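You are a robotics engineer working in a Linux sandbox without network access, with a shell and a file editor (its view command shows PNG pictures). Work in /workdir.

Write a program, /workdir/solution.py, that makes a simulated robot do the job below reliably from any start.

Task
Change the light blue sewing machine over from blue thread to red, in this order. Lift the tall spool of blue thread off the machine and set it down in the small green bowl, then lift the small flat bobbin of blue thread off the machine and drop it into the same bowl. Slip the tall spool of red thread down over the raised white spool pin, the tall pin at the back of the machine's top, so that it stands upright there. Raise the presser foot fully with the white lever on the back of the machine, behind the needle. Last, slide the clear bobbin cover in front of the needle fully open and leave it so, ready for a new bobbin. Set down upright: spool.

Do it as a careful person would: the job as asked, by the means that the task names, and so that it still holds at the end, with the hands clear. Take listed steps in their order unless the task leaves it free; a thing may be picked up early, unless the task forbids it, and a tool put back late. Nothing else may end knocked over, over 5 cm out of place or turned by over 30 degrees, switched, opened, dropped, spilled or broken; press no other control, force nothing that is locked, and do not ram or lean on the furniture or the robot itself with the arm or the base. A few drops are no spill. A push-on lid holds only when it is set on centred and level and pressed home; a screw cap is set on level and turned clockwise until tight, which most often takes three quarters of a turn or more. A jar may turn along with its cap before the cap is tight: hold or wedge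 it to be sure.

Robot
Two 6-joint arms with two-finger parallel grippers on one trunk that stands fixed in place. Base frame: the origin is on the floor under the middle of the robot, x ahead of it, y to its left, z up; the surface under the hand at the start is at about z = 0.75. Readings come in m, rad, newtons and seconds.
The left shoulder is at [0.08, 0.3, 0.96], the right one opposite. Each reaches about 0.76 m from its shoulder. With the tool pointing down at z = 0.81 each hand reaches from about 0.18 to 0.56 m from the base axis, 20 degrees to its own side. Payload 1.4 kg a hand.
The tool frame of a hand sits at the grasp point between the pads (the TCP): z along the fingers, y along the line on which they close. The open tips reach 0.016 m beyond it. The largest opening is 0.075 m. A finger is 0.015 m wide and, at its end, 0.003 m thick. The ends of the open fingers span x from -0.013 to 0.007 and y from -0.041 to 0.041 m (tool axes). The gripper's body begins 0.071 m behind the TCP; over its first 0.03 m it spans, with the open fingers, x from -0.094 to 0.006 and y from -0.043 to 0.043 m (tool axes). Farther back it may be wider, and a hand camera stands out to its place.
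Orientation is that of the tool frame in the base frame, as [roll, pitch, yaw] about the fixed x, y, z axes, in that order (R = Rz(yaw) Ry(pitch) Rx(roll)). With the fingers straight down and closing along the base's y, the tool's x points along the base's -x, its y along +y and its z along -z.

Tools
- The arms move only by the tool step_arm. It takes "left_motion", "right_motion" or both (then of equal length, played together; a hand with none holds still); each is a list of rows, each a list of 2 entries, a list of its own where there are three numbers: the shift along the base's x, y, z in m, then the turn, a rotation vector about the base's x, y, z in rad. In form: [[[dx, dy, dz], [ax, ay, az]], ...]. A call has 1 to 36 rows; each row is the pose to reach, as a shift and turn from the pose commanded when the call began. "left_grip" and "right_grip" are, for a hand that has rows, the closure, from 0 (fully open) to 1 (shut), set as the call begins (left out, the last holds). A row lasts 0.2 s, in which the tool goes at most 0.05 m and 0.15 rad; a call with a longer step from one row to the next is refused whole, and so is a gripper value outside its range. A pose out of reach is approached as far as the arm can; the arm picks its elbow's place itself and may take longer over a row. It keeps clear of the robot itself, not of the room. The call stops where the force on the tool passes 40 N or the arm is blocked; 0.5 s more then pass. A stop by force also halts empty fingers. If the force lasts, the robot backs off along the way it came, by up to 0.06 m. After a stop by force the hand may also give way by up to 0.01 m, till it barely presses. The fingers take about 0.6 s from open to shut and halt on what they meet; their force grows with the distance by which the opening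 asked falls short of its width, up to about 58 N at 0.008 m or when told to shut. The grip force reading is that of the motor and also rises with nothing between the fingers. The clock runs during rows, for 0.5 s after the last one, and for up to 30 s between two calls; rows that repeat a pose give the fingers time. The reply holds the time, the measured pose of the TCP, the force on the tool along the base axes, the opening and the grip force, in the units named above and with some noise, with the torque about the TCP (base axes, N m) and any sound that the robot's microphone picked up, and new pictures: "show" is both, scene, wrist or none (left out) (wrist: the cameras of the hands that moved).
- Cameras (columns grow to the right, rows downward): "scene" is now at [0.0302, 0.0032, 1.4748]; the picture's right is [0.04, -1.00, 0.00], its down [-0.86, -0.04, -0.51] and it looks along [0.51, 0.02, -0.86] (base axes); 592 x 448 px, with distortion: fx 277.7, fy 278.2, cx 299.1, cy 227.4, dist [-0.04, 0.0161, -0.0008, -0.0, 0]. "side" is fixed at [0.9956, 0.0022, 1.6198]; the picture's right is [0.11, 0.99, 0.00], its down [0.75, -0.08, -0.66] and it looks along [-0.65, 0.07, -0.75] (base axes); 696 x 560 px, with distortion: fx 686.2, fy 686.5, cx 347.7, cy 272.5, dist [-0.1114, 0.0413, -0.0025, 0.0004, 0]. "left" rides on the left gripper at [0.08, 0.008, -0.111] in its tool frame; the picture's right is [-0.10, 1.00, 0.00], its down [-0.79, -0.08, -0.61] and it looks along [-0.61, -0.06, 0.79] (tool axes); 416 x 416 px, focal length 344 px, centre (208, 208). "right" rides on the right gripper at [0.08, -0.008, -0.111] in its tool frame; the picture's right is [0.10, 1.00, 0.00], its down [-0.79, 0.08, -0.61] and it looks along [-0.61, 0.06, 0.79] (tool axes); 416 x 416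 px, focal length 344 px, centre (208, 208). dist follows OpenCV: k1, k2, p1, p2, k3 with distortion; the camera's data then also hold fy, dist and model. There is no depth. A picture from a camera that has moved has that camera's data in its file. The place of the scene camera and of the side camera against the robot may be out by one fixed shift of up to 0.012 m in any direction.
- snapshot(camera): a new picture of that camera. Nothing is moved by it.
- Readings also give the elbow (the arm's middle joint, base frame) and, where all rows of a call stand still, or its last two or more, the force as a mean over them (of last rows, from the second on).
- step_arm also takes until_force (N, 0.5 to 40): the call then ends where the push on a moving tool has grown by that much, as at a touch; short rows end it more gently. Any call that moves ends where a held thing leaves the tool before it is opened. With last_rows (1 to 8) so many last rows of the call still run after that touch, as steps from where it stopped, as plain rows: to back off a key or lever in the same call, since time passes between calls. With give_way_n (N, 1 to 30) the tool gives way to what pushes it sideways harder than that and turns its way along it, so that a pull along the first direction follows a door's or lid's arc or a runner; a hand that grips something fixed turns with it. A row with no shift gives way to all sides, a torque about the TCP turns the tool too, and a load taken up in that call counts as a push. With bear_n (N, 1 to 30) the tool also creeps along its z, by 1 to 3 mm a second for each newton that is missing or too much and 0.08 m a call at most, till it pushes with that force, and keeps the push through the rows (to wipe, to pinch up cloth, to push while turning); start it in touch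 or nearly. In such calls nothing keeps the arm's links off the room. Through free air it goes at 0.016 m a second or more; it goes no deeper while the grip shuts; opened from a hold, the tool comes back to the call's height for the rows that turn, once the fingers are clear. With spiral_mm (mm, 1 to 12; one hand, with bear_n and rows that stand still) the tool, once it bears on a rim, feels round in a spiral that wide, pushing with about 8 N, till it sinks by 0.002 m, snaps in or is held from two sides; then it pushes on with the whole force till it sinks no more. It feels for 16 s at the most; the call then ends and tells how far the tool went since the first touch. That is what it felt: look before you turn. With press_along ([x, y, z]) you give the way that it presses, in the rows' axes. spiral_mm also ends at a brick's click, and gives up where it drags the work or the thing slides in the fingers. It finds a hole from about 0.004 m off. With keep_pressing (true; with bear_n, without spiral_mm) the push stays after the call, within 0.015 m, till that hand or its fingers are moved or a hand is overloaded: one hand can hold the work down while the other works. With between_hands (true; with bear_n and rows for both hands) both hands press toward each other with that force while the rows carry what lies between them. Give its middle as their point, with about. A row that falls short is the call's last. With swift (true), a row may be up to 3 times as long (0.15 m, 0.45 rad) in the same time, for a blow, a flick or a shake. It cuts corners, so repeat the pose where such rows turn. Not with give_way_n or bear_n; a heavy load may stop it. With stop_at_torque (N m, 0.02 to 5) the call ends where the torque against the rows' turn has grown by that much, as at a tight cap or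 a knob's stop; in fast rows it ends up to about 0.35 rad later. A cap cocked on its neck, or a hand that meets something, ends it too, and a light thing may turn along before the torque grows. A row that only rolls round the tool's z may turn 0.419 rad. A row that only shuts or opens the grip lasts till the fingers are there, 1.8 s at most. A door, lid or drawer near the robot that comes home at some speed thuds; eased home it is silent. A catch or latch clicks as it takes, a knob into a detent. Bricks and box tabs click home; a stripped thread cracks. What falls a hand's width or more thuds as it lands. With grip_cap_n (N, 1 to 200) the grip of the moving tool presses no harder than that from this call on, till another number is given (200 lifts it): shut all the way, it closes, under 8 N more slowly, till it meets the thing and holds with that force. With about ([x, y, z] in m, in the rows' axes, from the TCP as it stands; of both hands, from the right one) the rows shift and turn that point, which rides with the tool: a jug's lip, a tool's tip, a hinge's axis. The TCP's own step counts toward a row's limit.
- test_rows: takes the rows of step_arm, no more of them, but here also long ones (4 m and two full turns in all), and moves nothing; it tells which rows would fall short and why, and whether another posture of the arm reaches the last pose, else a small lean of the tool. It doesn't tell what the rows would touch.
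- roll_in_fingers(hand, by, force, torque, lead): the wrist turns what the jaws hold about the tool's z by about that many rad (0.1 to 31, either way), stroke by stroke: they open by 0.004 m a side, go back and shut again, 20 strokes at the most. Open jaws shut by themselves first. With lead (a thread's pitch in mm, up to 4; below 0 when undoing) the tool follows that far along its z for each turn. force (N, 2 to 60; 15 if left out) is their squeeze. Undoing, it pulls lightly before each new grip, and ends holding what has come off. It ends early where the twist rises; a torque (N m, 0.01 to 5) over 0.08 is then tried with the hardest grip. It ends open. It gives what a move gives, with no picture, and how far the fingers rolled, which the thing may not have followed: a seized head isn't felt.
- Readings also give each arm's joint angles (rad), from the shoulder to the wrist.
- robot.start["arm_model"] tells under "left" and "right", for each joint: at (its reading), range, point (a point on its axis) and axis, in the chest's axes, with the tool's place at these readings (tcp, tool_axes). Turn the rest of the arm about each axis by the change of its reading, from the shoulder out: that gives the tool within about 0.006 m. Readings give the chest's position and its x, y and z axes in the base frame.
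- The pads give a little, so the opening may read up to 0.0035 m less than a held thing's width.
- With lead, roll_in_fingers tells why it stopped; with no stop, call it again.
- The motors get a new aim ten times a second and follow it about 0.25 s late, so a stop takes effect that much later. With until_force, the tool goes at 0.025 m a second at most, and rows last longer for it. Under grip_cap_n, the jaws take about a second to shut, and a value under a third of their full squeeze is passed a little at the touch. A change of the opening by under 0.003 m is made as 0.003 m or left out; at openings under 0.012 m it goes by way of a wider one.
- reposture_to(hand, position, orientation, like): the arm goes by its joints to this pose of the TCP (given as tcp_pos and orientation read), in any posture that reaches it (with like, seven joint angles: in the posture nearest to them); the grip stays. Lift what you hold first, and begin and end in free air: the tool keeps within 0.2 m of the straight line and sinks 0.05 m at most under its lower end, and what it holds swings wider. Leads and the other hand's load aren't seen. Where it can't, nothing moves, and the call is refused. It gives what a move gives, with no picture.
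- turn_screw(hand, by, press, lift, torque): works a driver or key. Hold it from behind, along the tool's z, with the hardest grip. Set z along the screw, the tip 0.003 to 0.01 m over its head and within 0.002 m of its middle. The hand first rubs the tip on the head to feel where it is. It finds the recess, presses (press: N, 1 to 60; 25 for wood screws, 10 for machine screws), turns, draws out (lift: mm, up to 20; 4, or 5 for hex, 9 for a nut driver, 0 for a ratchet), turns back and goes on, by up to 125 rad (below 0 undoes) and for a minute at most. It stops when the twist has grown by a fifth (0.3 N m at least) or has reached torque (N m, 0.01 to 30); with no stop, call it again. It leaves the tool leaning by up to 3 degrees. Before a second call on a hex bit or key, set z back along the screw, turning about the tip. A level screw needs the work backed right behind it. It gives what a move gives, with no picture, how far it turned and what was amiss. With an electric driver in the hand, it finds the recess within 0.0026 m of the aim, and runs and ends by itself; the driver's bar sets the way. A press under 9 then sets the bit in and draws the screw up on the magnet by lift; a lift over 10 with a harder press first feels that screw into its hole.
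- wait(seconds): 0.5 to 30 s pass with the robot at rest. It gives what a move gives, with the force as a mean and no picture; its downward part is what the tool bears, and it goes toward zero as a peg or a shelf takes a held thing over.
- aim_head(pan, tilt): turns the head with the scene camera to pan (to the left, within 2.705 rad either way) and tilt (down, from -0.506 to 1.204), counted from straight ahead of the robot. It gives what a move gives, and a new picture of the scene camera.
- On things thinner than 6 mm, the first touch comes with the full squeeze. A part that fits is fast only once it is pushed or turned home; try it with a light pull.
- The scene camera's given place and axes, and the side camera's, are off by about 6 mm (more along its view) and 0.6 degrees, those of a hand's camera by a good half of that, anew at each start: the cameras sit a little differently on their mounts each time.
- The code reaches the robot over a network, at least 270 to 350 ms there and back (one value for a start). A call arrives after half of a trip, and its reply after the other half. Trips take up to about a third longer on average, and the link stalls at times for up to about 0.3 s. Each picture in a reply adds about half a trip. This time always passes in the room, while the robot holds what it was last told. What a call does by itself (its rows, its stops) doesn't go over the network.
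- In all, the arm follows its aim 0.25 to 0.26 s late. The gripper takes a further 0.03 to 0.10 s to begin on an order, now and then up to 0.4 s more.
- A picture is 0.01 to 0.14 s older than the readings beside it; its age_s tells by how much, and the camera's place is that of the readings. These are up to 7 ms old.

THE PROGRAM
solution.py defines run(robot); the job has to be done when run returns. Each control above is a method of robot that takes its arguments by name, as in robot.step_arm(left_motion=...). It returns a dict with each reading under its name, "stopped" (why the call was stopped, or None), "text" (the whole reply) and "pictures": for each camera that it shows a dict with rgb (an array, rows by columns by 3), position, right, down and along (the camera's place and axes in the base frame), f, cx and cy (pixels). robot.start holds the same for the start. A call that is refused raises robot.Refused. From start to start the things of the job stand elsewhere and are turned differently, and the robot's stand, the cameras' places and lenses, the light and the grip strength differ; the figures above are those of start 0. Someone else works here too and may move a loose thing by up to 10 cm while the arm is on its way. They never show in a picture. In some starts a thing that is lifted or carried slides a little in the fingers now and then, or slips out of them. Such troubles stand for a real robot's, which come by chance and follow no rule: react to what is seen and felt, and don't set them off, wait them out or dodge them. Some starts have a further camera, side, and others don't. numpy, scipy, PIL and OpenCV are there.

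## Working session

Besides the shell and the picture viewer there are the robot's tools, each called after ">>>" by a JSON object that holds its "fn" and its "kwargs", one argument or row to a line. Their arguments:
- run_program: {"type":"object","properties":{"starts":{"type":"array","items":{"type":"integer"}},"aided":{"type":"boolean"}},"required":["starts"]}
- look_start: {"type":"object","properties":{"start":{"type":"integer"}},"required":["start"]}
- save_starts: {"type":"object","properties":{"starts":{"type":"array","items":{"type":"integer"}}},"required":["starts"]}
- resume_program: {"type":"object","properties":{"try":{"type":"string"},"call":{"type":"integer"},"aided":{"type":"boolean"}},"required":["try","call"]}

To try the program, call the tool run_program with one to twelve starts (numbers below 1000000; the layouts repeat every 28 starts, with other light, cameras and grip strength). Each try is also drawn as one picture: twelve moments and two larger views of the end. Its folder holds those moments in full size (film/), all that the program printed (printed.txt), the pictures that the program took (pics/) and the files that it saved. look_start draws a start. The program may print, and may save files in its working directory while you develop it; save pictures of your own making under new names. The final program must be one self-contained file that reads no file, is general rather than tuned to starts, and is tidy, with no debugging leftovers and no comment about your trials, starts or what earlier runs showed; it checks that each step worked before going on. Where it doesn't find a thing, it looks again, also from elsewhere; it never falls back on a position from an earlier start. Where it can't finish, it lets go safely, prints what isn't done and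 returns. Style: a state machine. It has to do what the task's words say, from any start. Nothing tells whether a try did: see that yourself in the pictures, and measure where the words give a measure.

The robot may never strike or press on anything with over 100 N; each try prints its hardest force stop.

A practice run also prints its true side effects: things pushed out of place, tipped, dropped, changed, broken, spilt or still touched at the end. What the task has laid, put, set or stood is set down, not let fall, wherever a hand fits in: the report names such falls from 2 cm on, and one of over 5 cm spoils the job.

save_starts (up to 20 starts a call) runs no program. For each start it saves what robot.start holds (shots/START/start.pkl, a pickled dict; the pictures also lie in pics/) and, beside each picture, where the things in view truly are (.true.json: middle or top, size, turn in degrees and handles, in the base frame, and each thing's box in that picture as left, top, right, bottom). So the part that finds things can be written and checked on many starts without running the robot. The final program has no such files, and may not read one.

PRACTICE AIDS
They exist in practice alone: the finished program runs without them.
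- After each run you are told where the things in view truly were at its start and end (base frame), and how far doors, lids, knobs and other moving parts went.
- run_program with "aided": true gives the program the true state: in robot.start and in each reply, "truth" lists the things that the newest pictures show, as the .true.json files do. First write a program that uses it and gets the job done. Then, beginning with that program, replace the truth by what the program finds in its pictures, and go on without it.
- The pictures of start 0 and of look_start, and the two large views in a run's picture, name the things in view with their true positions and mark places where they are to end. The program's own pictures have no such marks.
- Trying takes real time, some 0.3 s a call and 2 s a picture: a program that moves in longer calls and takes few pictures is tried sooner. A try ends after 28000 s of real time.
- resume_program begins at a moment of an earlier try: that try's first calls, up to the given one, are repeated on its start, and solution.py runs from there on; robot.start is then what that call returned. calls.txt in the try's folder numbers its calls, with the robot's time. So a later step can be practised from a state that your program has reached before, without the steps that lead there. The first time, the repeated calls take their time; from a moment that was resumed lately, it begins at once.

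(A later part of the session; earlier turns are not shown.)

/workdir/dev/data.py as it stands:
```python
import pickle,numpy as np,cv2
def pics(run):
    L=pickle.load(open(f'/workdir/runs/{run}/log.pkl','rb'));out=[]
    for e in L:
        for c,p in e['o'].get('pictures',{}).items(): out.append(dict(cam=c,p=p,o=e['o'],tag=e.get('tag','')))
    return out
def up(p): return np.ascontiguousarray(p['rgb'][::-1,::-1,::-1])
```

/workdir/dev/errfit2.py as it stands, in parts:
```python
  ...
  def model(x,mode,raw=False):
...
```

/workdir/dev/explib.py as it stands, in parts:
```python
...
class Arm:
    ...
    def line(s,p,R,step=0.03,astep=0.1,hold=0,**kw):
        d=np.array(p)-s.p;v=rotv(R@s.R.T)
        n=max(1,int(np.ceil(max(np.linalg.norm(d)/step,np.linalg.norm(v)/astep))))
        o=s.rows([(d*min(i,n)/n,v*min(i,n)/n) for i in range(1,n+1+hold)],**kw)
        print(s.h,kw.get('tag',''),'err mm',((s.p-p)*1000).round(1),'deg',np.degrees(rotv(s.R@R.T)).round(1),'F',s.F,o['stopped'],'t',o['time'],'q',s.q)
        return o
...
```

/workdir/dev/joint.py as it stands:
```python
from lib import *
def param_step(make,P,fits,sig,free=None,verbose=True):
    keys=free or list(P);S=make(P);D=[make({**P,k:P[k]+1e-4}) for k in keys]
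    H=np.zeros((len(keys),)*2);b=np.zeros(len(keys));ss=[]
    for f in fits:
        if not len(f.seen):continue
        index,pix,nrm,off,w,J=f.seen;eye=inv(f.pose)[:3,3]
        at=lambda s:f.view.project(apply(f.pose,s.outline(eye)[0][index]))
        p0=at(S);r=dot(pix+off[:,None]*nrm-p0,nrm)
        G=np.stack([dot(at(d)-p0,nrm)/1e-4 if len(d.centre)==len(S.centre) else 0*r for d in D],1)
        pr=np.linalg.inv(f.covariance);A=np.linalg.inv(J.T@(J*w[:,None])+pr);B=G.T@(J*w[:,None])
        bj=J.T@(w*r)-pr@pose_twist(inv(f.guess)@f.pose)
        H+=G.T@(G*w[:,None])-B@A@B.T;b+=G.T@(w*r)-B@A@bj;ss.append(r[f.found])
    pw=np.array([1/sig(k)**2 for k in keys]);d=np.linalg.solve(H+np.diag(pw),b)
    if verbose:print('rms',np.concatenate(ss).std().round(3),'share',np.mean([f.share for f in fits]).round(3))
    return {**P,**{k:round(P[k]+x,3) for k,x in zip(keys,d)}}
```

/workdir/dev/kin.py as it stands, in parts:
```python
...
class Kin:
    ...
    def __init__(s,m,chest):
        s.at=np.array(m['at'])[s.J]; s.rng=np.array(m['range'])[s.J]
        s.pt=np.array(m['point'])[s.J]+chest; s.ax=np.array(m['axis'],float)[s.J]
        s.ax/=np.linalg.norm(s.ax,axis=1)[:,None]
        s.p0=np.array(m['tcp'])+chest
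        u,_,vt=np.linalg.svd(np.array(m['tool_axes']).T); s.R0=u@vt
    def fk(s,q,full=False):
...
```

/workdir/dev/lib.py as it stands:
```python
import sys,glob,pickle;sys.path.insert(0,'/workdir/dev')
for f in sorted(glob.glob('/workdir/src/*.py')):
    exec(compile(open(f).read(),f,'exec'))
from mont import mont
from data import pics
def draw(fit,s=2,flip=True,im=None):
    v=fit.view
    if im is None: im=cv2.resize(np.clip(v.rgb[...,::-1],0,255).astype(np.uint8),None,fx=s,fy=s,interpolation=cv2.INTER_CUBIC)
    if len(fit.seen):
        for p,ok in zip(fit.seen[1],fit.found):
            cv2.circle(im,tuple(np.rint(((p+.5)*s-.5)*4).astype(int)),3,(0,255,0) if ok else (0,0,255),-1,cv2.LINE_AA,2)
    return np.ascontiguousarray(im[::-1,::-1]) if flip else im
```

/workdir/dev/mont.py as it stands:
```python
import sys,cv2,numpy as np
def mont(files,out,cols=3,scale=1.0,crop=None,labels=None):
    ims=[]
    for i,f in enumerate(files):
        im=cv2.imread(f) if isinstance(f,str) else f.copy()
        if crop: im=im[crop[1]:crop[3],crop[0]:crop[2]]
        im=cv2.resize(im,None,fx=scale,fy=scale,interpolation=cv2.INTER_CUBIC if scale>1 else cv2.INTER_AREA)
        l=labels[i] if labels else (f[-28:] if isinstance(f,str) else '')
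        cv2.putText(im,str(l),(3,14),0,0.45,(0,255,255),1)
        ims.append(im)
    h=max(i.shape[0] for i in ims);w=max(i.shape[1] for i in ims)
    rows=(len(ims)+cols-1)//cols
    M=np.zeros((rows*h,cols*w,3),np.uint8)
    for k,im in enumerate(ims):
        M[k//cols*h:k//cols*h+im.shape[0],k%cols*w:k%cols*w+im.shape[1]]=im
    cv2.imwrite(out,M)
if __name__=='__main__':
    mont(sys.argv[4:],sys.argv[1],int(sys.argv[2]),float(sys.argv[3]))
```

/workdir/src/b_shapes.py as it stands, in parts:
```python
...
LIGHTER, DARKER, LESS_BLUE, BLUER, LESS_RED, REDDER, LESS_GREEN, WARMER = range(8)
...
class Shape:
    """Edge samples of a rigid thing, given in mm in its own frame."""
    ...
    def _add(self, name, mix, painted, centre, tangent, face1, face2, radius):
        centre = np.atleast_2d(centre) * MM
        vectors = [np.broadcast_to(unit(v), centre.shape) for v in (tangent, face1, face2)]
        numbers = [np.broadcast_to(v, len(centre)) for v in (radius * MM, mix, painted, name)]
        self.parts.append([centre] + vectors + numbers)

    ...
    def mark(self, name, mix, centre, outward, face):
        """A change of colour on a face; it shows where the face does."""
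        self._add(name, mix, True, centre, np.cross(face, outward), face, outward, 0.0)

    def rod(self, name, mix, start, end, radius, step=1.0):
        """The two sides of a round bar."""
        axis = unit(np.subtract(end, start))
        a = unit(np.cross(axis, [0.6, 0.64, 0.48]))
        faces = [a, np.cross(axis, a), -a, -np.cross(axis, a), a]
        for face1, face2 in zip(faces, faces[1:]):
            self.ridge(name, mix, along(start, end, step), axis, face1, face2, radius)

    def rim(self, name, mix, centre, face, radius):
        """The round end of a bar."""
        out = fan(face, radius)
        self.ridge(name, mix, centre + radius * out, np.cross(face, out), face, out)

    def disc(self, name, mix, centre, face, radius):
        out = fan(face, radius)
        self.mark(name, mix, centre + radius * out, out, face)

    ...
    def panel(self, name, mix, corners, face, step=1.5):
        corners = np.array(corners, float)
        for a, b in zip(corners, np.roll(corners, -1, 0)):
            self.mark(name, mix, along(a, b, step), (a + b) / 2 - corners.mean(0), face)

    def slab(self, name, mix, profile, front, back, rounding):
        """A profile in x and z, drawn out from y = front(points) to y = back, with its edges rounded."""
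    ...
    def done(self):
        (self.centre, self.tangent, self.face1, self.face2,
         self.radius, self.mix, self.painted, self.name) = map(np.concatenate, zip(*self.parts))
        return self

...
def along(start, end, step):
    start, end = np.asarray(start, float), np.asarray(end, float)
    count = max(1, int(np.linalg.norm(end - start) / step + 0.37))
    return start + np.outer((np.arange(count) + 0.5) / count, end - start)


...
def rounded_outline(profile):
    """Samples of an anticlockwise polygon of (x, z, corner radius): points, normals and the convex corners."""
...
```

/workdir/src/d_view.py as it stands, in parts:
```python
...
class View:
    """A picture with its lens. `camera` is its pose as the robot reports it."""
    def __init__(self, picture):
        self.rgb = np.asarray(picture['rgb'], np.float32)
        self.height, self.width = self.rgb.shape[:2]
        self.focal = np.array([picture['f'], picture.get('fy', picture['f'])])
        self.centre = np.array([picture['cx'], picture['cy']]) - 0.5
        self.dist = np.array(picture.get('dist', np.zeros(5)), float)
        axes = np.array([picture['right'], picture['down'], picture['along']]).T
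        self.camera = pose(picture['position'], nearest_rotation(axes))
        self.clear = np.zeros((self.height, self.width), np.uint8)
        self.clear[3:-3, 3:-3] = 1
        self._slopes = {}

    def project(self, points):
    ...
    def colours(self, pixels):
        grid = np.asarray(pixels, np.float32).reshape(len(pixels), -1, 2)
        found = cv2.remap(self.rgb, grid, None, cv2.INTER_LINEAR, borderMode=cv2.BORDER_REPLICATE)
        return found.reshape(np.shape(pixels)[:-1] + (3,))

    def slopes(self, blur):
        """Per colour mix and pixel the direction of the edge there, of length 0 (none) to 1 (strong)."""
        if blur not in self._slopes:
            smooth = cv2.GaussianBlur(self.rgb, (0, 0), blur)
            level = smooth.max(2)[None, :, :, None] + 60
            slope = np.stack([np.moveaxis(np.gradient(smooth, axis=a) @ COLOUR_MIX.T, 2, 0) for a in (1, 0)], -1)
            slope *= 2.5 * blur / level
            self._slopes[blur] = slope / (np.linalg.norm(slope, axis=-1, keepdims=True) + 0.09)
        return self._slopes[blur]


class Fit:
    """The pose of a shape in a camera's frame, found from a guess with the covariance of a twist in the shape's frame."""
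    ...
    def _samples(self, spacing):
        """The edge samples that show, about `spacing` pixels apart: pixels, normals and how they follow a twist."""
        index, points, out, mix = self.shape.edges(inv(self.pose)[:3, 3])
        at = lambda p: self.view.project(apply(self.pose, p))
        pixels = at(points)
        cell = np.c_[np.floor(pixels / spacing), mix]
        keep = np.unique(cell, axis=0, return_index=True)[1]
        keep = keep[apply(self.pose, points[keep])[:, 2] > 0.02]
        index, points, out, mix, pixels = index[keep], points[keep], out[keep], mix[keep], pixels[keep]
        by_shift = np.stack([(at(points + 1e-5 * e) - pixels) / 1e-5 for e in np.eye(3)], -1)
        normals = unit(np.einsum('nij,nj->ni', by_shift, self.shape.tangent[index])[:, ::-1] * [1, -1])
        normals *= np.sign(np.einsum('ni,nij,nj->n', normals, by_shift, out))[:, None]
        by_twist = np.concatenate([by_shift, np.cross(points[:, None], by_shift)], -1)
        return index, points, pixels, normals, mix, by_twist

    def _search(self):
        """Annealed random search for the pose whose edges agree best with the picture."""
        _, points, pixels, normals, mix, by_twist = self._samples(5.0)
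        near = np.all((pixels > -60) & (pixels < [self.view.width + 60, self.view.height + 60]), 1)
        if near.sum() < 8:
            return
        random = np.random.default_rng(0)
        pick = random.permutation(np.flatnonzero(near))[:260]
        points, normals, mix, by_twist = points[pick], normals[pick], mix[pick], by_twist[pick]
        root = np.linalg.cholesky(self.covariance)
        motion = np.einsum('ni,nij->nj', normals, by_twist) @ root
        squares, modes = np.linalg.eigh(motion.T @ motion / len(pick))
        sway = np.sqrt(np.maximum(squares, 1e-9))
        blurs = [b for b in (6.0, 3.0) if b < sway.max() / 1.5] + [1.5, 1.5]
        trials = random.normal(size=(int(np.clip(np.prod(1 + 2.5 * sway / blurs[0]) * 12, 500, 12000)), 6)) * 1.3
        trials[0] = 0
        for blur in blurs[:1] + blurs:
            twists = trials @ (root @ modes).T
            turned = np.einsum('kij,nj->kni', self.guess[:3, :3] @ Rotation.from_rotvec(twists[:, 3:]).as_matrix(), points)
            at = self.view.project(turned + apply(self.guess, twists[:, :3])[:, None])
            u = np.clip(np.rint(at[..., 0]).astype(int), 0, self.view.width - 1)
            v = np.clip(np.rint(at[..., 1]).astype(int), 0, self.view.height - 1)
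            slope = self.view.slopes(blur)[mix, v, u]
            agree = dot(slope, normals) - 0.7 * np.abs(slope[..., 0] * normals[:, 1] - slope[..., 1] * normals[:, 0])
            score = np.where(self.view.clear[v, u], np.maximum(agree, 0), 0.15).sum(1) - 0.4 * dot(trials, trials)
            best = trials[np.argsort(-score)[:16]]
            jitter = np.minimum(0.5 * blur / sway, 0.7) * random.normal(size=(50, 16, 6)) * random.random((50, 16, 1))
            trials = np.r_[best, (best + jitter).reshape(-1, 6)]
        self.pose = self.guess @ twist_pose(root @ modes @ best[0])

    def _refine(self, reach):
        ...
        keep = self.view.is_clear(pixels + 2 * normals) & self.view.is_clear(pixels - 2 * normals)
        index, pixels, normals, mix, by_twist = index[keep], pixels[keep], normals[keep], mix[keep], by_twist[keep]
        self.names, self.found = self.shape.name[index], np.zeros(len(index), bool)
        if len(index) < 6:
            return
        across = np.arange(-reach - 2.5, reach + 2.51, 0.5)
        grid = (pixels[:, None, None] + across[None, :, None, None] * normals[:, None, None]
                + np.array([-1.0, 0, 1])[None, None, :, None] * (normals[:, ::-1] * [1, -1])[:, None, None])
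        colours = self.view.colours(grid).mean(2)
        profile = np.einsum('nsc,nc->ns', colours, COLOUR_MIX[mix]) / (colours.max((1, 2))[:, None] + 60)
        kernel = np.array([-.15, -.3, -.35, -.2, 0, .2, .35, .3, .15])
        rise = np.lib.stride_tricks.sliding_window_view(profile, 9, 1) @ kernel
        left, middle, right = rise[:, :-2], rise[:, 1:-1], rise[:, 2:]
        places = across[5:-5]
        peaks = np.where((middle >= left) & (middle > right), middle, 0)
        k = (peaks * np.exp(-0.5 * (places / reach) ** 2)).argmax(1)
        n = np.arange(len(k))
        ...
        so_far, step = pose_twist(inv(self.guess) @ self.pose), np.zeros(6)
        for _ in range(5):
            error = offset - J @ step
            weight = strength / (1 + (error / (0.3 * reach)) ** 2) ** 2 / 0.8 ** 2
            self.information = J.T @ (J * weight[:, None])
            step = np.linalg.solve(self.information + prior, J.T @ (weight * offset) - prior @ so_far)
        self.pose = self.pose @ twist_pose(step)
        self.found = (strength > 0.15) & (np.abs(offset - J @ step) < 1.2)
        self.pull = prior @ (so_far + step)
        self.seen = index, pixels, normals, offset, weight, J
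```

View /tmp/m.png

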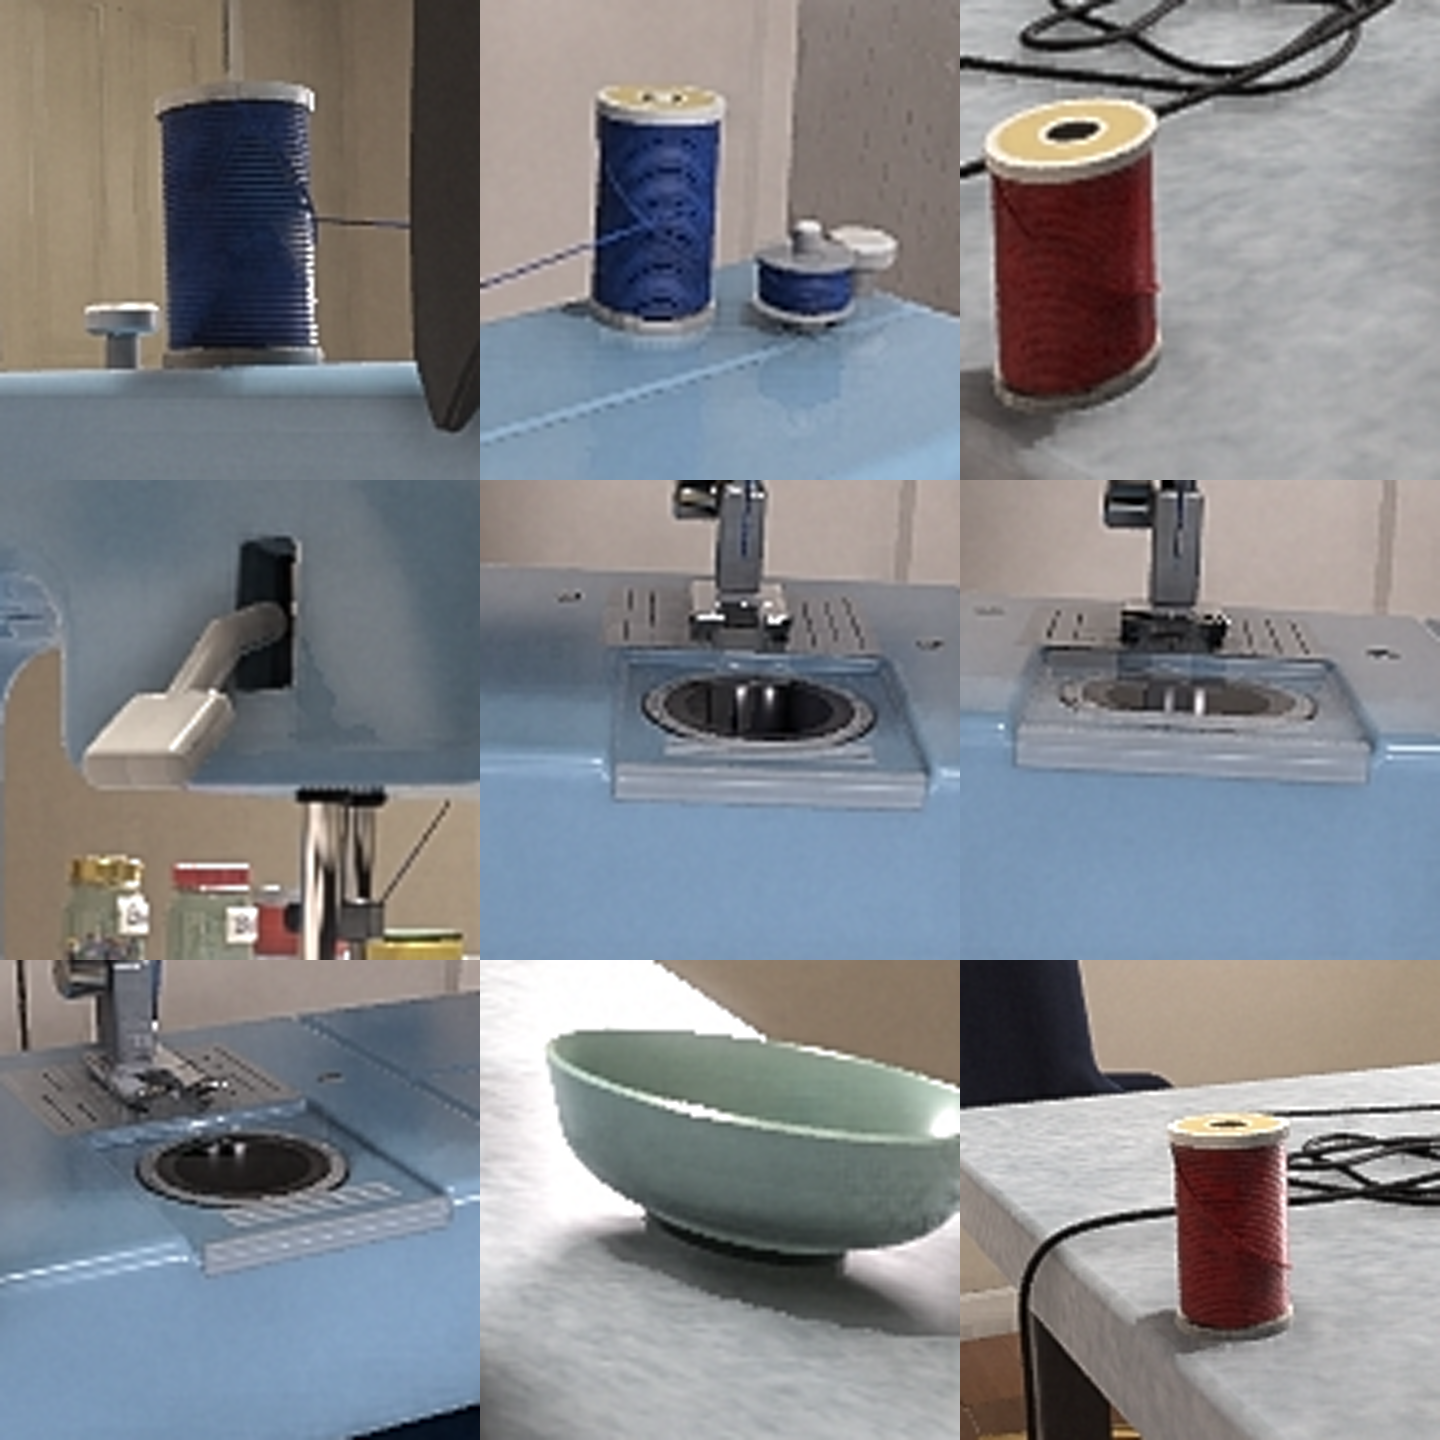

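```bash
cd /workdir && cat > src/a_geom.py <<'E'
"""Change a sewing machine over from blue thread to red.

The arms' readings are some degrees off, so each arm is calibrated against the machine itself: a model of the
machine's edges is fitted to the hand camera's pictures. All work is planned in the machine's frame, whose origin lies
on the table under the spool pin, with x toward the handwheel, y toward the machine's back and z up.
The job itself is the state machine at the end of the file.
"""
import itertools

import cv2
import numpy as np
from scipy.spatial.transform import Rotation

MM = 0.001
DEGREE = np.pi / 180
ALONG, BACK, UP = np.eye(3)


# ---------------------------------------------------------------- geometry
# A pose is a 4x4 matrix. A twist is (shift, turn) about the origin of its frame. Most helpers also take stacks.

def mm(*values):
    return np.array(values, float) * MM


def length(v):
    return np.linalg.norm(v, axis=-1)


def unit(v):
    v = np.asarray(v, float)
    return v / np.maximum(length(v), 1e-12)[..., None]


def dot(a, b):
    return np.sum(a * b, axis=-1)


def skew(v):
    return np.cross(np.eye(3), np.asarray(v, float)[..., None, :])


def rotm(v):
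    K, half_turns = skew(v), length(v)[..., None, None] / np.pi
    return np.eye(3) + np.sinc(half_turns) * K + 0.5 * np.sinc(half_turns / 2) ** 2 * (K @ K)


def rotv(R):
    return Rotation.from_matrix(R.reshape(-1, 3, 3)).as_rotvec().reshape(R.shape[:-1])


def nearest_rotation(M):
    u, _, vt = np.linalg.svd(M)
    return u @ vt


def pose(position=(0, 0, 0), R=np.eye(3)):
    T = np.zeros(np.broadcast_shapes(np.shape(position)[:-1], R.shape[:-2]) + (4, 4))
    T[..., :3, :3], T[..., :3, 3], T[..., 3, 3] = R, position, 1
    return T


def place(T):
    return T[..., :3, 3]


def axes(T):
    return T[..., :3, :3]


def inv(T):
    R = axes(T).swapaxes(-1, -2)
    return pose(-dot(R, place(T)[..., None, :]), R)


def apply(T, points):
    points = np.asarray(points, float)
    return points @ axes(T).swapaxes(-1, -2) + (place(T)[..., None, :] if points.ndim > 1 else place(T))


def shifted(T, shift):
    return pose(place(T) + shift, axes(T))


def twist_pose(d):
    return pose(d[..., :3], rotm(d[..., 3:]))


def pose_twist(T):
    return np.concatenate([place(T), rotv(axes(T))], -1)


def difference(A, B):
    """The shift and the turn, along the outer frame's axes, that take pose B to pose A."""
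    return np.concatenate([place(A) - place(B), rotv(axes(A) @ axes(B).swapaxes(-1, -2))], -1)


def between(A, B, shares):
    step = np.outer(shares, difference(B, A))
    return pose(place(A) + step[:, :3], rotm(step[:, 3:]) @ axes(A))


def spread(shift, turn):
    """Covariance of a twist from standard deviations in mm and degrees."""
    return np.diag(np.r_[np.ones(3) * shift * MM, np.ones(3) * turn * DEGREE] ** 2 + 1e-14)


def carried(covariance, T):
    """The covariance of a twist in the frame T, as one in the frame that T is given in."""
    A = np.block([[axes(T), skew(place(T)) @ axes(T)], [np.zeros((3, 3)), axes(T)]])
    return A @ covariance @ A.T


def level(heading):
    """The level direction of this heading in degrees."""
    heading = np.radians(heading)
    return np.stack([np.cos(heading), np.sin(heading), 0 * heading], -1)


def heading_of(v):
    return np.degrees(np.arctan2(v[..., 1], v[..., 0]))


def turned(degrees, axis=UP):
    return pose(R=rotm(np.multiply.outer(np.radians(degrees), axis)))


def hand_pose(position, heading, pitch, roll=0.0):
    """Tool pose with the fingers pointing along `heading` and `pitch` degrees below level."""
    return pose(position) @ turned(heading) @ turned(np.add(pitch, 90), BACK) @ turned(roll)


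def grid(*ranges):
    """All combinations of the values, as one array for each range."""
    return np.array(list(itertools.product(*ranges)), float).T


E
python - <<'E'
import re
s=open('/workdir/src/d_view.py').read()
s=s.replace("        axes = np.array([picture['right'], picture['down'], picture['along']]).T\n        self.camera = pose(picture['position'], nearest_rotation(axes))",
"        self.camera = pose(picture['position'], nearest_rotation(np.c_[picture['right'], picture['down'], picture['along']]))")
s=s.replace("inv(self.pose)[:3, 3]","place(inv(self.pose))")
s=s.replace("""            turned = np.einsum('kij,nj->kni', self.guess[:3, :3] @ Rotation.from_rotvec(twists[:, 3:]).as_matrix(), points)
            at = self.view.project(turned + apply(self.guess, twists[:, :3])[:, None])
""","""            at = self.view.project(apply(self.guess @ twist_pose(twists), points))
""")
s=s.replace("""            twists = trials @ (root @ modes).T
            at = self.view.project(apply(self.guess @ twist_pose(twists), points))""","""            at = self.view.project(apply(self.guess @ twist_pose(trials @ (root @ modes).T), points))""")
s=s.replace("grid = ","spots = ").replace("self.rgb, grid,","self.rgb, spots,").replace("colours(grid)","colours(spots)")
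s=s.replace("level = smooth","brightness = smooth").replace("blur / level","blur / brightness")
s=s.replace("        self.pull = prior @ (so_far + step)\n","")
open('/workdir/src/d_view.py','w').write(s)
s=open('/workdir/src/b_shapes.py').read()
print('along' in s)
E
cat > src/c_models.py <<'E'
# ---------------------------------------------------------------- the things

class Machine(Shape):
    """The sewing machine's outline and markings, without the parts of it that hide one another."""

    BODY = [(56.8, 30, 3), (58.4, 235.8, 11.2), (-196.9, 235.8, 13.6), (-197.4, 150.7, 59.3), (-187.5, 125.9, 14.3),
            (-110.8, 125.9, 8.9), (-109.5, 161.8, 14.5), (-29.7, 161.8, 17.5), (-29.7, 67, 21.3), (-213.7, 67, 4),
            (-213.7, 25.2, 17.8), (-105.9, 25.2, 1), (-105.9, 30, 1)]
    BASE = [(59.6, 2.8, 2.5), (59.6, 40.4, 3), (-107.4, 40.4, 3), (-107.4, 12.7, 1), (-207.5, 12.7, 3),
            (-207.5, 2.8, 2.5)]
    SCREWS = [(-173.1, 199.5), (-63, 199.5), (36.9, 199.5), (16.4, 89.6), (-163.5, 45.4)]
    FRONT, REAR, BASE_FRONT, BASE_REAR = -78.9, 18.9, -82.4, 22.4
    DIAL, DIAL_RADIUS = np.array([-77.2, -92.5, 197.9]), 24.8
    AIR, IN_BODY, IN_BASE, IN_DIAL = range(4)

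    def __init__(self):
        super().__init__()
        self.slab('body', LESS_BLUE, self.BODY, self.front, self.REAR,
                  lambda p: np.where((p[:, 2] < 80) & (p[:, 0] < 0), 4.2, 5.5))
        self.slab('base', WARMER, self.BASE, lambda p: np.full(len(p), self.BASE_FRONT), self.BASE_REAR,
                  lambda p: np.full(len(p), 2.0))
        for y, face in ((self.FRONT, -BACK), (self.REAR, BACK)):
            self.mark('joint', LIGHTER, along((-102, y, 40.8), (50, y, 40.8), 2), UP, face)
        for x, z in self.SCREWS:
            self.disc('screw', BLUER, (x, self.REAR, z), BACK, 2.8)
        for name, mix, face, y, (x0, x1, z0, z1) in (('label', BLUER, BACK, 19.2, (-10.4, 39.6, 118.4, 140.6)),
                                                     ('slot', LIGHTER, BACK, 18.9, (-153.9, -144.3, 139.4, 161.5)),
                                                     ('plate', LIGHTER, -BACK, -79.1, (-43.2, 47.5, 186.5, 208.4))):
            self.panel(name, mix, [(x0, y, z0), (x1, y, z0), (x1, y, z1), (x0, y, z1)], face)
        self.rim('dial', BLUER, self.DIAL, -BACK, self.DIAL_RADIUS)
        self.rim('dial', BLUER, self.DIAL + 12.6 * BACK, BACK, self.DIAL_RADIUS)
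        self.disc('well', LIGHTER, (-148.3, -52, 64.2), UP, 12.3)
        self.done()
        self.section = np.zeros((320, 300), np.uint8)
        for kind, profile in ((self.IN_BODY, self.BODY), (self.IN_BASE, self.BASE)):
            cv2.fillPoly(self.section, [np.int32(np.rint(rounded_outline(profile)[0][:, [2, 0]] + [0, 230]))], kind)

    def front(self, p):
        return self.FRONT + 0.4 * np.maximum(169.2 - p[:, 2], 0) * ((p[:, 0] < -90) & (p[:, 2] > 100))

    def solid(self, points):
        """Which part of the machine each point lies in."""
        p = points.reshape(-1, 3) / MM
        x, y, z = p.T
        kind = self.section[np.clip(np.rint(x + 230).astype(int), 0, 319), np.clip(np.rint(z).astype(int), 0, 299)]
        kind = kind * np.where(kind == self.IN_BODY, (y > self.front(p)) & (y < self.REAR),
                               (y > self.BASE_FRONT) & (y < self.BASE_REAR))
        in_dial = np.hypot(x - self.DIAL[0], z - self.DIAL[2]) < self.DIAL_RADIUS - 1
        kind[in_dial & (y > self.DIAL[1] + 2) & (y < self.FRONT)] = self.IN_DIAL
        return kind.reshape(points.shape[:-1])

    def hides(self, points, eye):
        ray = np.arange(6, 280, 6)[:, None] * MM * unit(eye - points)[:, None]
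        return self.solid(points[:, None] + ray).any(1)

    def edges(self, eye):
        index, points, out, mix = super().edges(eye)
        name, painted = self.name[index], self.painted[index]
        off = np.where(painted[:, None], 4 * self.face1[index] + np.outer(name == 'joint', 2 * UP), 1.5 * out)
        start = points + off * MM
        hidden = self.hides(start, eye) | (self.solid(start) != self.AIR) & (name != 'dial') & ~painted
        behind = self.solid(start[:, None] - np.arange(6, 280, 6)[:, None] * MM * unit(eye - points)[:, None])
        behind = behind[np.arange(len(index)), (behind != self.AIR).argmax(1)] * ~painted
        mix = np.where((name == 'body') & (behind == self.IN_BASE), DARKER, mix)
        faint = np.where(name == 'body', np.isin(behind, (self.IN_BODY, self.IN_DIAL)),
                         (name == 'base') & ((behind != self.AIR) | (points[:, 2] < 5 * MM)))
        keep = ~hidden & ~faint
        return index[keep], points[keep], out[keep], mix[keep]


MACHINE = Machine()

# A finger's outline as the hand camera sees it, in the tool frame, with y counted outward from the pad.
FINGER_OUTLINE = np.array([(-43.6, 0, -39.8), (-31, 0, -20.8), (-17.3, 0, 1), (-4.6, 0, 15.2), (6.3, 0, 15.2),
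                           (6.3, 2.7, 15.2), (8.9, 5.9, -15.1), (8.9, 19.2, -46.8)])


def on_finger(points, side, gap):
    return (np.asarray(points, float) + [0, gap / MM / 2, 0]) * [1, side, 1]


def fingers_shape(gap):
    shape = Shape()
    for side in (-1, 1):
        corners = on_finger(FINGER_OUTLINE, side, gap)
        outwards = [(-1, 0, .5)] * 3 + [-side * BACK, UP, side * BACK, side * BACK]
        for a, b, outward in zip(corners, corners[1:], outwards):
            shape.line('finger', LIGHTER, a, b, outward, (.6, 0, -.8))
    return shape.done()


E
python - <<'E'
s=open('/workdir/src/b_shapes.py').read()
s=s.replace('''    def rod(self''','''    def line(self, name, mix, start, end, outward, face, step=0.7):
        """A straight edge that shows wherever `face` does."""
        self._add(name, mix, True, along(start, end, step), np.subtract(end, start), face, outward, 0.0)

    def rod(self''')
open('/workdir/src/b_shapes.py','w').write(s)
E
cd dev && cat > fitfinger2.py <<'E'
from joint import *
np.set_printoptions(linewidth=200,suppress=True,precision=2)
V=[]
for s in range(40):
    st=pickle.load(open(f'/workdir/shots/{s}/start.pkl','rb'))
    for h in('left','right'):
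        v=View(st['pictures'][h]);T=inv(v.camera)@pose(st[h+'_tcp_pos'],Rotation.from_euler('xyz',st[h+'_orientation']).as_matrix())
        V.append([v,T,None])
cov=lambda T:carried(spread(np.array([2,2,4]),.3),inv(T))
S=fingers_shape(.075);F=[]
for v,T,_ in V: F.append(Fit(v,S,T,cov(T)));v._slopes={}
d=np.array([pose_twist(f.pose@inv(f.guess)) for f in F])
for k in(0,1):print((d[k::2,:3]*1e3).mean(0).round(2),(d[k::2,:3]*1e3).std(0).round(2),np.degrees(d[k::2,3:]).mean(0).round(2),np.degrees(d[k::2,3:]).std(0).round(2))
print(np.round([f.share for f in F],2))
for s in (38,21):
  for k in (0,1):print(s,pose_twist(F[2*s+k].guess@inv(F[2*s+k].pose))*[1e3,1e3,1e3,57,57,57])
print(np.sqrt(np.diag(np.linalg.inv(F[0].information)))*[1e3,1e3,1e3,57,57,57])
E
python fitfinger2.py
```

```text
True
[ 0.46  0.17 -1.05] [1.98 1.98 4.01] [-0.03 -0.04 -0.14] [0.22 0.15 0.19]
[-0.29 -0.31  1.1 ] [2.06 1.99 4.  ] [-0.01 -0.02  0.15] [0.2  0.13 0.22]
[0.88 0.97 0.96 0.97 0.87 0.96 0.82 0.94 0.87 0.92 0.87 0.96 0.9  0.96 0.97 0.95 0.88 0.95 0.83 0.97 0.95 0.96 0.91 0.97 0.98 0.96 0.95 0.97 0.96 0.98 0.86 0.96 0.85 0.95 0.98 0.97 0.96 0.96 0.97
 0.97 0.89 0.97 0.88 0.95 0.95 0.96 0.97 0.96 0.97 0.98 0.85 0.97 0.82 0.97 0.97 0.96 0.95 0.97 0.97 0.95 0.89 0.95 0.87 0.94 0.9  0.92 0.89 0.97 0.85 0.96 0.96 0.97 0.96 0.95 0.88 0.97 0.97 0.96
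 0.86 0.97]
38 [-0.47  1.52  3.87  0.08  0.12  0.29]
38 [ 0.46  0.75  5.76 -0.03 -0.05 -0.52]
21 [ 2.87  0.14  0.43 -0.18  0.16 -0.02]
21 [ 0.02  0.14 -0.13  0.03  0.01 -0.2 ]
[0.08 0.14 0.16 0.19 0.14 0.28]
```

```bash
cd /workdir/dev && python - <<'E'
from lib import *
st=pickle.load(open('/workdir/shots/0/start.pkl','rb'))
print(st['pictures'].keys())
ims=[]
for c in('side','scene'):
    v=View(st['pictures'][c]);im=cv2.resize(np.clip(v.rgb[...,::-1]**.7*5.5,0,255).astype(np.uint8),None,fx=1.5,fy=1.5)
    for z,col in((.88,(0,255,0)),(.83,(0,0,255))):
      for x in(-.1,0,.1,.15):
        for y in(-.4,-.3,0,.3,.4):
            p=v.project(apply(inv(v.camera),[x,y,z]))*1.5;cv2.circle(im,tuple(p.astype(int)),2,col,-1)
    ims.append(im)
mont(ims,'/tmp/m.png',2,1,labels=['',''])
L=pickle.load(open('/workdir/runs/004_start38/log.pkl','rb'));print(L[-1]['o'].keys())
E
```

```text
dict_keys(['scene', 'right', 'left', 'side'])
dict_keys(['stopped', 'text', 'taken', 'pictures'])
```

View /tmp/m.png

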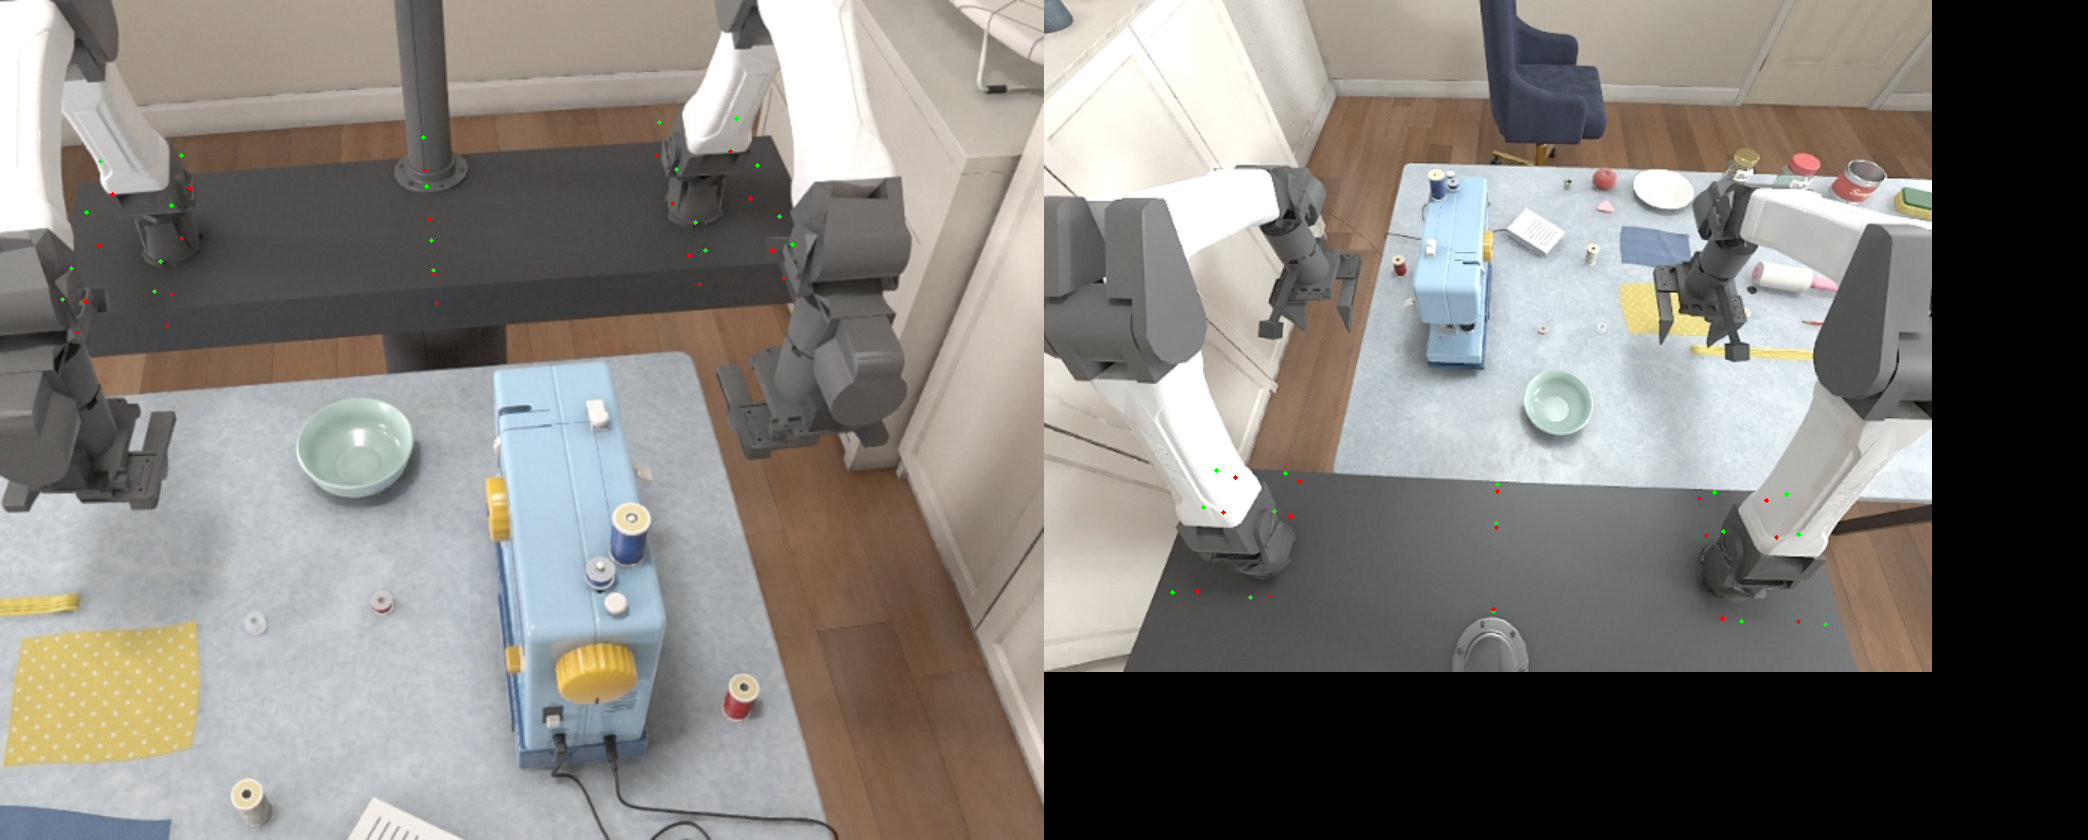

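```bash
cd /workdir && cat > src/e_chain.py <<'E'
# ---------------------------------------------------------------- kinematics and calibration

class Chain:
    """An arm's joints as the robot describes them. Takes one posture or a stack of them."""

    WEIGHTS = np.array([1, 1, 1, 0.2, 0.2, 0.2])

    def __init__(self, model, chest):
        self.used = np.flatnonzero(np.any(model['axis'], 1))
        self.rest = np.array(model['at'])[self.used]
        self.points = apply(chest, model['point'])[self.used]
        self.ways = unit(model['axis'])[self.used] @ axes(chest).T
        self.tool = chest @ pose(model['tcp'], nearest_rotation(np.transpose(model['tool_axes'])))
        self.screws = np.zeros((6, 4, 4))
        self.screws[:, :3, :3], self.screws[:, :3, 3] = skew(self.ways), np.cross(self.points, self.ways)
        self.low, self.high = np.array(model['range'])[self.used].T + [[0.05], [-0.05]]
        upper_arm, forearm = unit(np.diff(self.points[1:4], axis=0))
        self.straight_elbow = self.rest[2] - np.arccos(upper_arm @ forearm)
        self.low[2] = self.straight_elbow + 0.2

    def forward(self, q):
        """The tool's pose, and a point on and the direction of each joint's axis."""
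        angles = (q - self.rest)[..., None, None]
        links = np.eye(4) + np.sin(angles) * self.screws + (1 - np.cos(angles)) * (self.screws @ self.screws)
        for j in range(1, 6):
            links[..., j, :, :] = links[..., j - 1, :, :] @ links[..., j, :, :]
        return (links[..., 5, :, :] @ self.tool, dot(axes(links), self.points[:, None]) + place(links),
                dot(axes(links), self.ways[:, None]))

    def solve(self, target, q, limited=True):
        """The postures for the target poses, starting from q, and whether they get there."""
        shape = target.shape[:-2]
        q, target = np.broadcast_to(q, shape + (6,)).reshape(-1, 6).copy(), target.reshape(-1, 4, 4)
        busy, size = np.arange(len(q)), np.zeros(len(q))
        for _ in range(30):
            tool, points, ways = self.forward(q[busy])
            miss = difference(target[busy], tool) * self.WEIGHTS
            size[busy] = length(miss)
            J = np.concatenate([np.cross(ways, place(tool)[:, None] - points), ways], -1) * self.WEIGHTS
            damping = (2e-5 + 0.05 * size[busy] ** 2)[:, None, None] * np.eye(6)
            step = np.linalg.solve(J @ J.swapaxes(1, 2) + damping, J @ miss[..., None])[..., 0]
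            new = q[busy] + step * np.minimum(1, 0.4 / (np.abs(step).max(1, keepdims=True) + 1e-9))
            new = np.clip(new, self.low, self.high) if limited else new
            moving = length(new - q[busy]) > 2e-4
            q[busy], busy = new, busy[moving]
            if not len(busy):
                break
        return q.reshape(shape + (6,)), size.reshape(shape) < 0.5 * MM

    def slack(self, q):
        """How far the postures keep from the joints' ends, in rad."""
        return np.minimum(q - self.low, self.high - q).min(-1)


class Calibration:
    """Where an arm's hand truly is in the machine's frame, learnt from poses measured with its camera.

    The errors are the joints' offsets, a twist of the arm's root and a twist of the tool. What they leave over is
    taken as a smooth function of the posture (a Gaussian process).
    """

    PRIOR = np.diag(np.r_[np.radians([1, 1.2, 1.2, 4.5, 3, 3]), mm(9, 9, 9), np.radians([.6, .6, 1]),
                          mm(2, 2, 2), np.radians([.4, .4, .4])] ** 2)
    LEFT_OVER, REACH, NOISE = spread(1.0, 0.2), 0.5, spread(0.2, 0.06)

    def __init__(self, chain, base):
        self.chain, self.base = chain, base
        self.errors = np.zeros(18)
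        self.postures, self.seen, self.noise = np.zeros((0, 6)), np.zeros((0, 4, 4)), np.zeros((0, 6, 6))
        self.slopes, self.precision, self.weights = np.zeros((0, 18)), np.zeros((0, 0)), np.zeros((0, 6))

    def _root(self, errors):
        """The offsets leave the tool point in place in the resting posture."""
        moved = place(self.chain.forward(self.chain.rest + errors[..., :6])[0]) - place(self.chain.tool)
        return twist_pose(errors[..., 6:12]) @ self.base @ pose(-moved)

    def _rigid(self, q, errors):
        return self._root(errors) @ self.chain.forward(q + errors[..., :6])[0] @ twist_pose(errors[..., 12:])

    def _slopes(self, q):
        nudged = self._rigid(q[..., None, :], self.errors + 1e-5 * np.eye(18))
        return pose_twist(inv(self._rigid(q, self.errors))[..., None, :, :] @ nudged).swapaxes(-1, -2) / 1e-5

    def _likeness(self, q):
        return np.exp(-0.5 * (length(q[..., None, :] - self.postures) / self.REACH) ** 2)

    def _left_over(self, q):
        return twist_pose(self._likeness(q) @ self.weights @ self.LEFT_OVER)

    def tool(self, q):
        return self._rigid(q, self.errors) @ self._left_over(q)

    def joints(self, q):
        return apply(self._root(self.errors), self.chain.forward(q + self.errors[:6])[1])

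    def solve(self, target, q):
        """The readings at which the tool is truly at the target poses, and whether it gets there."""
        offsets, from_root = self.errors[:6], inv(self._root(self.errors))
        for _ in range(2):
            q, reached = self.chain.solve(from_root @ target @ inv(twist_pose(self.errors[12:]) @ self._left_over(q)),
                                          q + offsets)
            q = q - offsets
        return q, reached & (self.chain.slack(q) > 0)

    def slack(self, q):
        return np.minimum(self.chain.slack(q), self.chain.slack(q + self.errors[:6]))

    def doubt(self, q):
        """Covariance of the tool's pose, as a twist in its own frame."""
        J = self._slopes(q)
        shared = J @ self.PRIOR @ self.slopes.T + np.kron(self._likeness(q), self.LEFT_OVER)
        return J @ self.PRIOR @ J.T + self.LEFT_OVER + self.NOISE - shared @ self.precision @ shared.T

    def learn(self, q, tool, covariance):
        self.postures, self.seen = np.r_[self.postures, [q]], np.r_[self.seen, [tool]]
        self.noise = np.r_[self.noise, [covariance + self.NOISE]]
        count = len(self.postures)
        noise = np.einsum('ij,iab->iajb', np.eye(count), self.noise).reshape(6 * count, -1)
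        unexplained = noise + np.kron(self._likeness(self.postures), self.LEFT_OVER)
        for _ in range(4 if count < 6 else 1):
            self.slopes = self._slopes(self.postures).reshape(-1, 18)
            misses = pose_twist(inv(self._rigid(self.postures, self.errors)) @ self.seen).ravel()
            self.precision = np.linalg.inv(self.slopes @ self.PRIOR @ self.slopes.T + unexplained)
            weights = self.precision @ (misses + self.slopes @ self.errors)
            self.errors, self.weights = self.PRIOR @ self.slopes.T @ weights, weights.reshape(-1, 6)


E
cat > /tmp/t.py <<'E'
from lib import *
import time
np.set_printoptions(linewidth=200,suppress=True,precision=2)
P=pics('004_start38');PS=pickle.load(open('/workdir/dev/poses38.pkl','rb'))
st=P[0]['o']
for h in('left','right'):
    ch=Chain(st['arm_model'][h],pose(st['chest position']))
    cal=Calibration(ch,inv(pose([.65,-.033,.75])))
    v=View(st['pictures'][h]);rd=lambda o:pose(o[h+'_tcp_pos'],Rotation.from_euler('xyz',o[h+'_orientation']).as_matrix())
    T=inv(v.camera)@rd(st);f=Fit(v,fingers_shape(.075),T,carried(spread(np.array([2,2,4]),.25),inv(T)))
    for i,(T,H) in PS.items():
        if P[i]['cam']!=h or i==32:continue
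        o=P[i]['o'];q,ok=ch.solve(rd(o),np.array(o[h+'_joint angles'])[ch.used],False)
        tool=inv(T)@f.pose;C=carried(np.linalg.inv(H+np.eye(6)),inv(tool))
        t=time.time();e=pose_twist(inv(cal.tool(q))@tool);D=cal.doubt(q);sc=np.r_[[1e3]*3,[57.3]*3]
        cal.learn(q,tool,C)
        print(i,e*sc,np.sqrt(np.diag(D))*sc,'meas',np.sqrt(np.diag(C))*sc,'m2',(e@np.linalg.solve(D+C,e)).round(1),round(time.time()-t,3))
    print(np.degrees(cal.errors[:6]),cal.errors[6:12]*sc,cal.errors[12:]*sc)
    t=time.time();hd,pt=grid(range(-80,20,5),range(0,60,3));q,ok=cal.solve(hand_pose(mm(0,0,270),hd,pt),ch.rest);print(len(ok),ok.sum(),time.time()-t,np.abs(difference(cal.tool(q),hand_pose(mm(0,0,270),hd,pt))[ok]).max(0)*sc)
print(hand_pose([0,0,0],0,90))
E
cd dev && python /tmp/t.py 2>&1 || PYTHONPATH=. python /tmp/t.py
```

```text
Traceback (most recent call last):
  File "/tmp/t.py", line 1, in <module>
    from lib import *
ModuleNotFoundError: No module named 'lib'Traceback (most recent call last):
  File "/tmp/t.py", line 1, in <module>
    from lib import *
  File "/workdir/dev/lib.py", line 3, in <module>
    exec(compile(open(f).read(),f,'exec'))
    ~~~~^^^^^^^^^^^^^^^^^^^^^^^^^^^^^^^^^^
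  File "/workdir/src/a_geom.py", line 10, in <module>
    import cv2
ModuleNotFoundError: No module named 'cv2'
```

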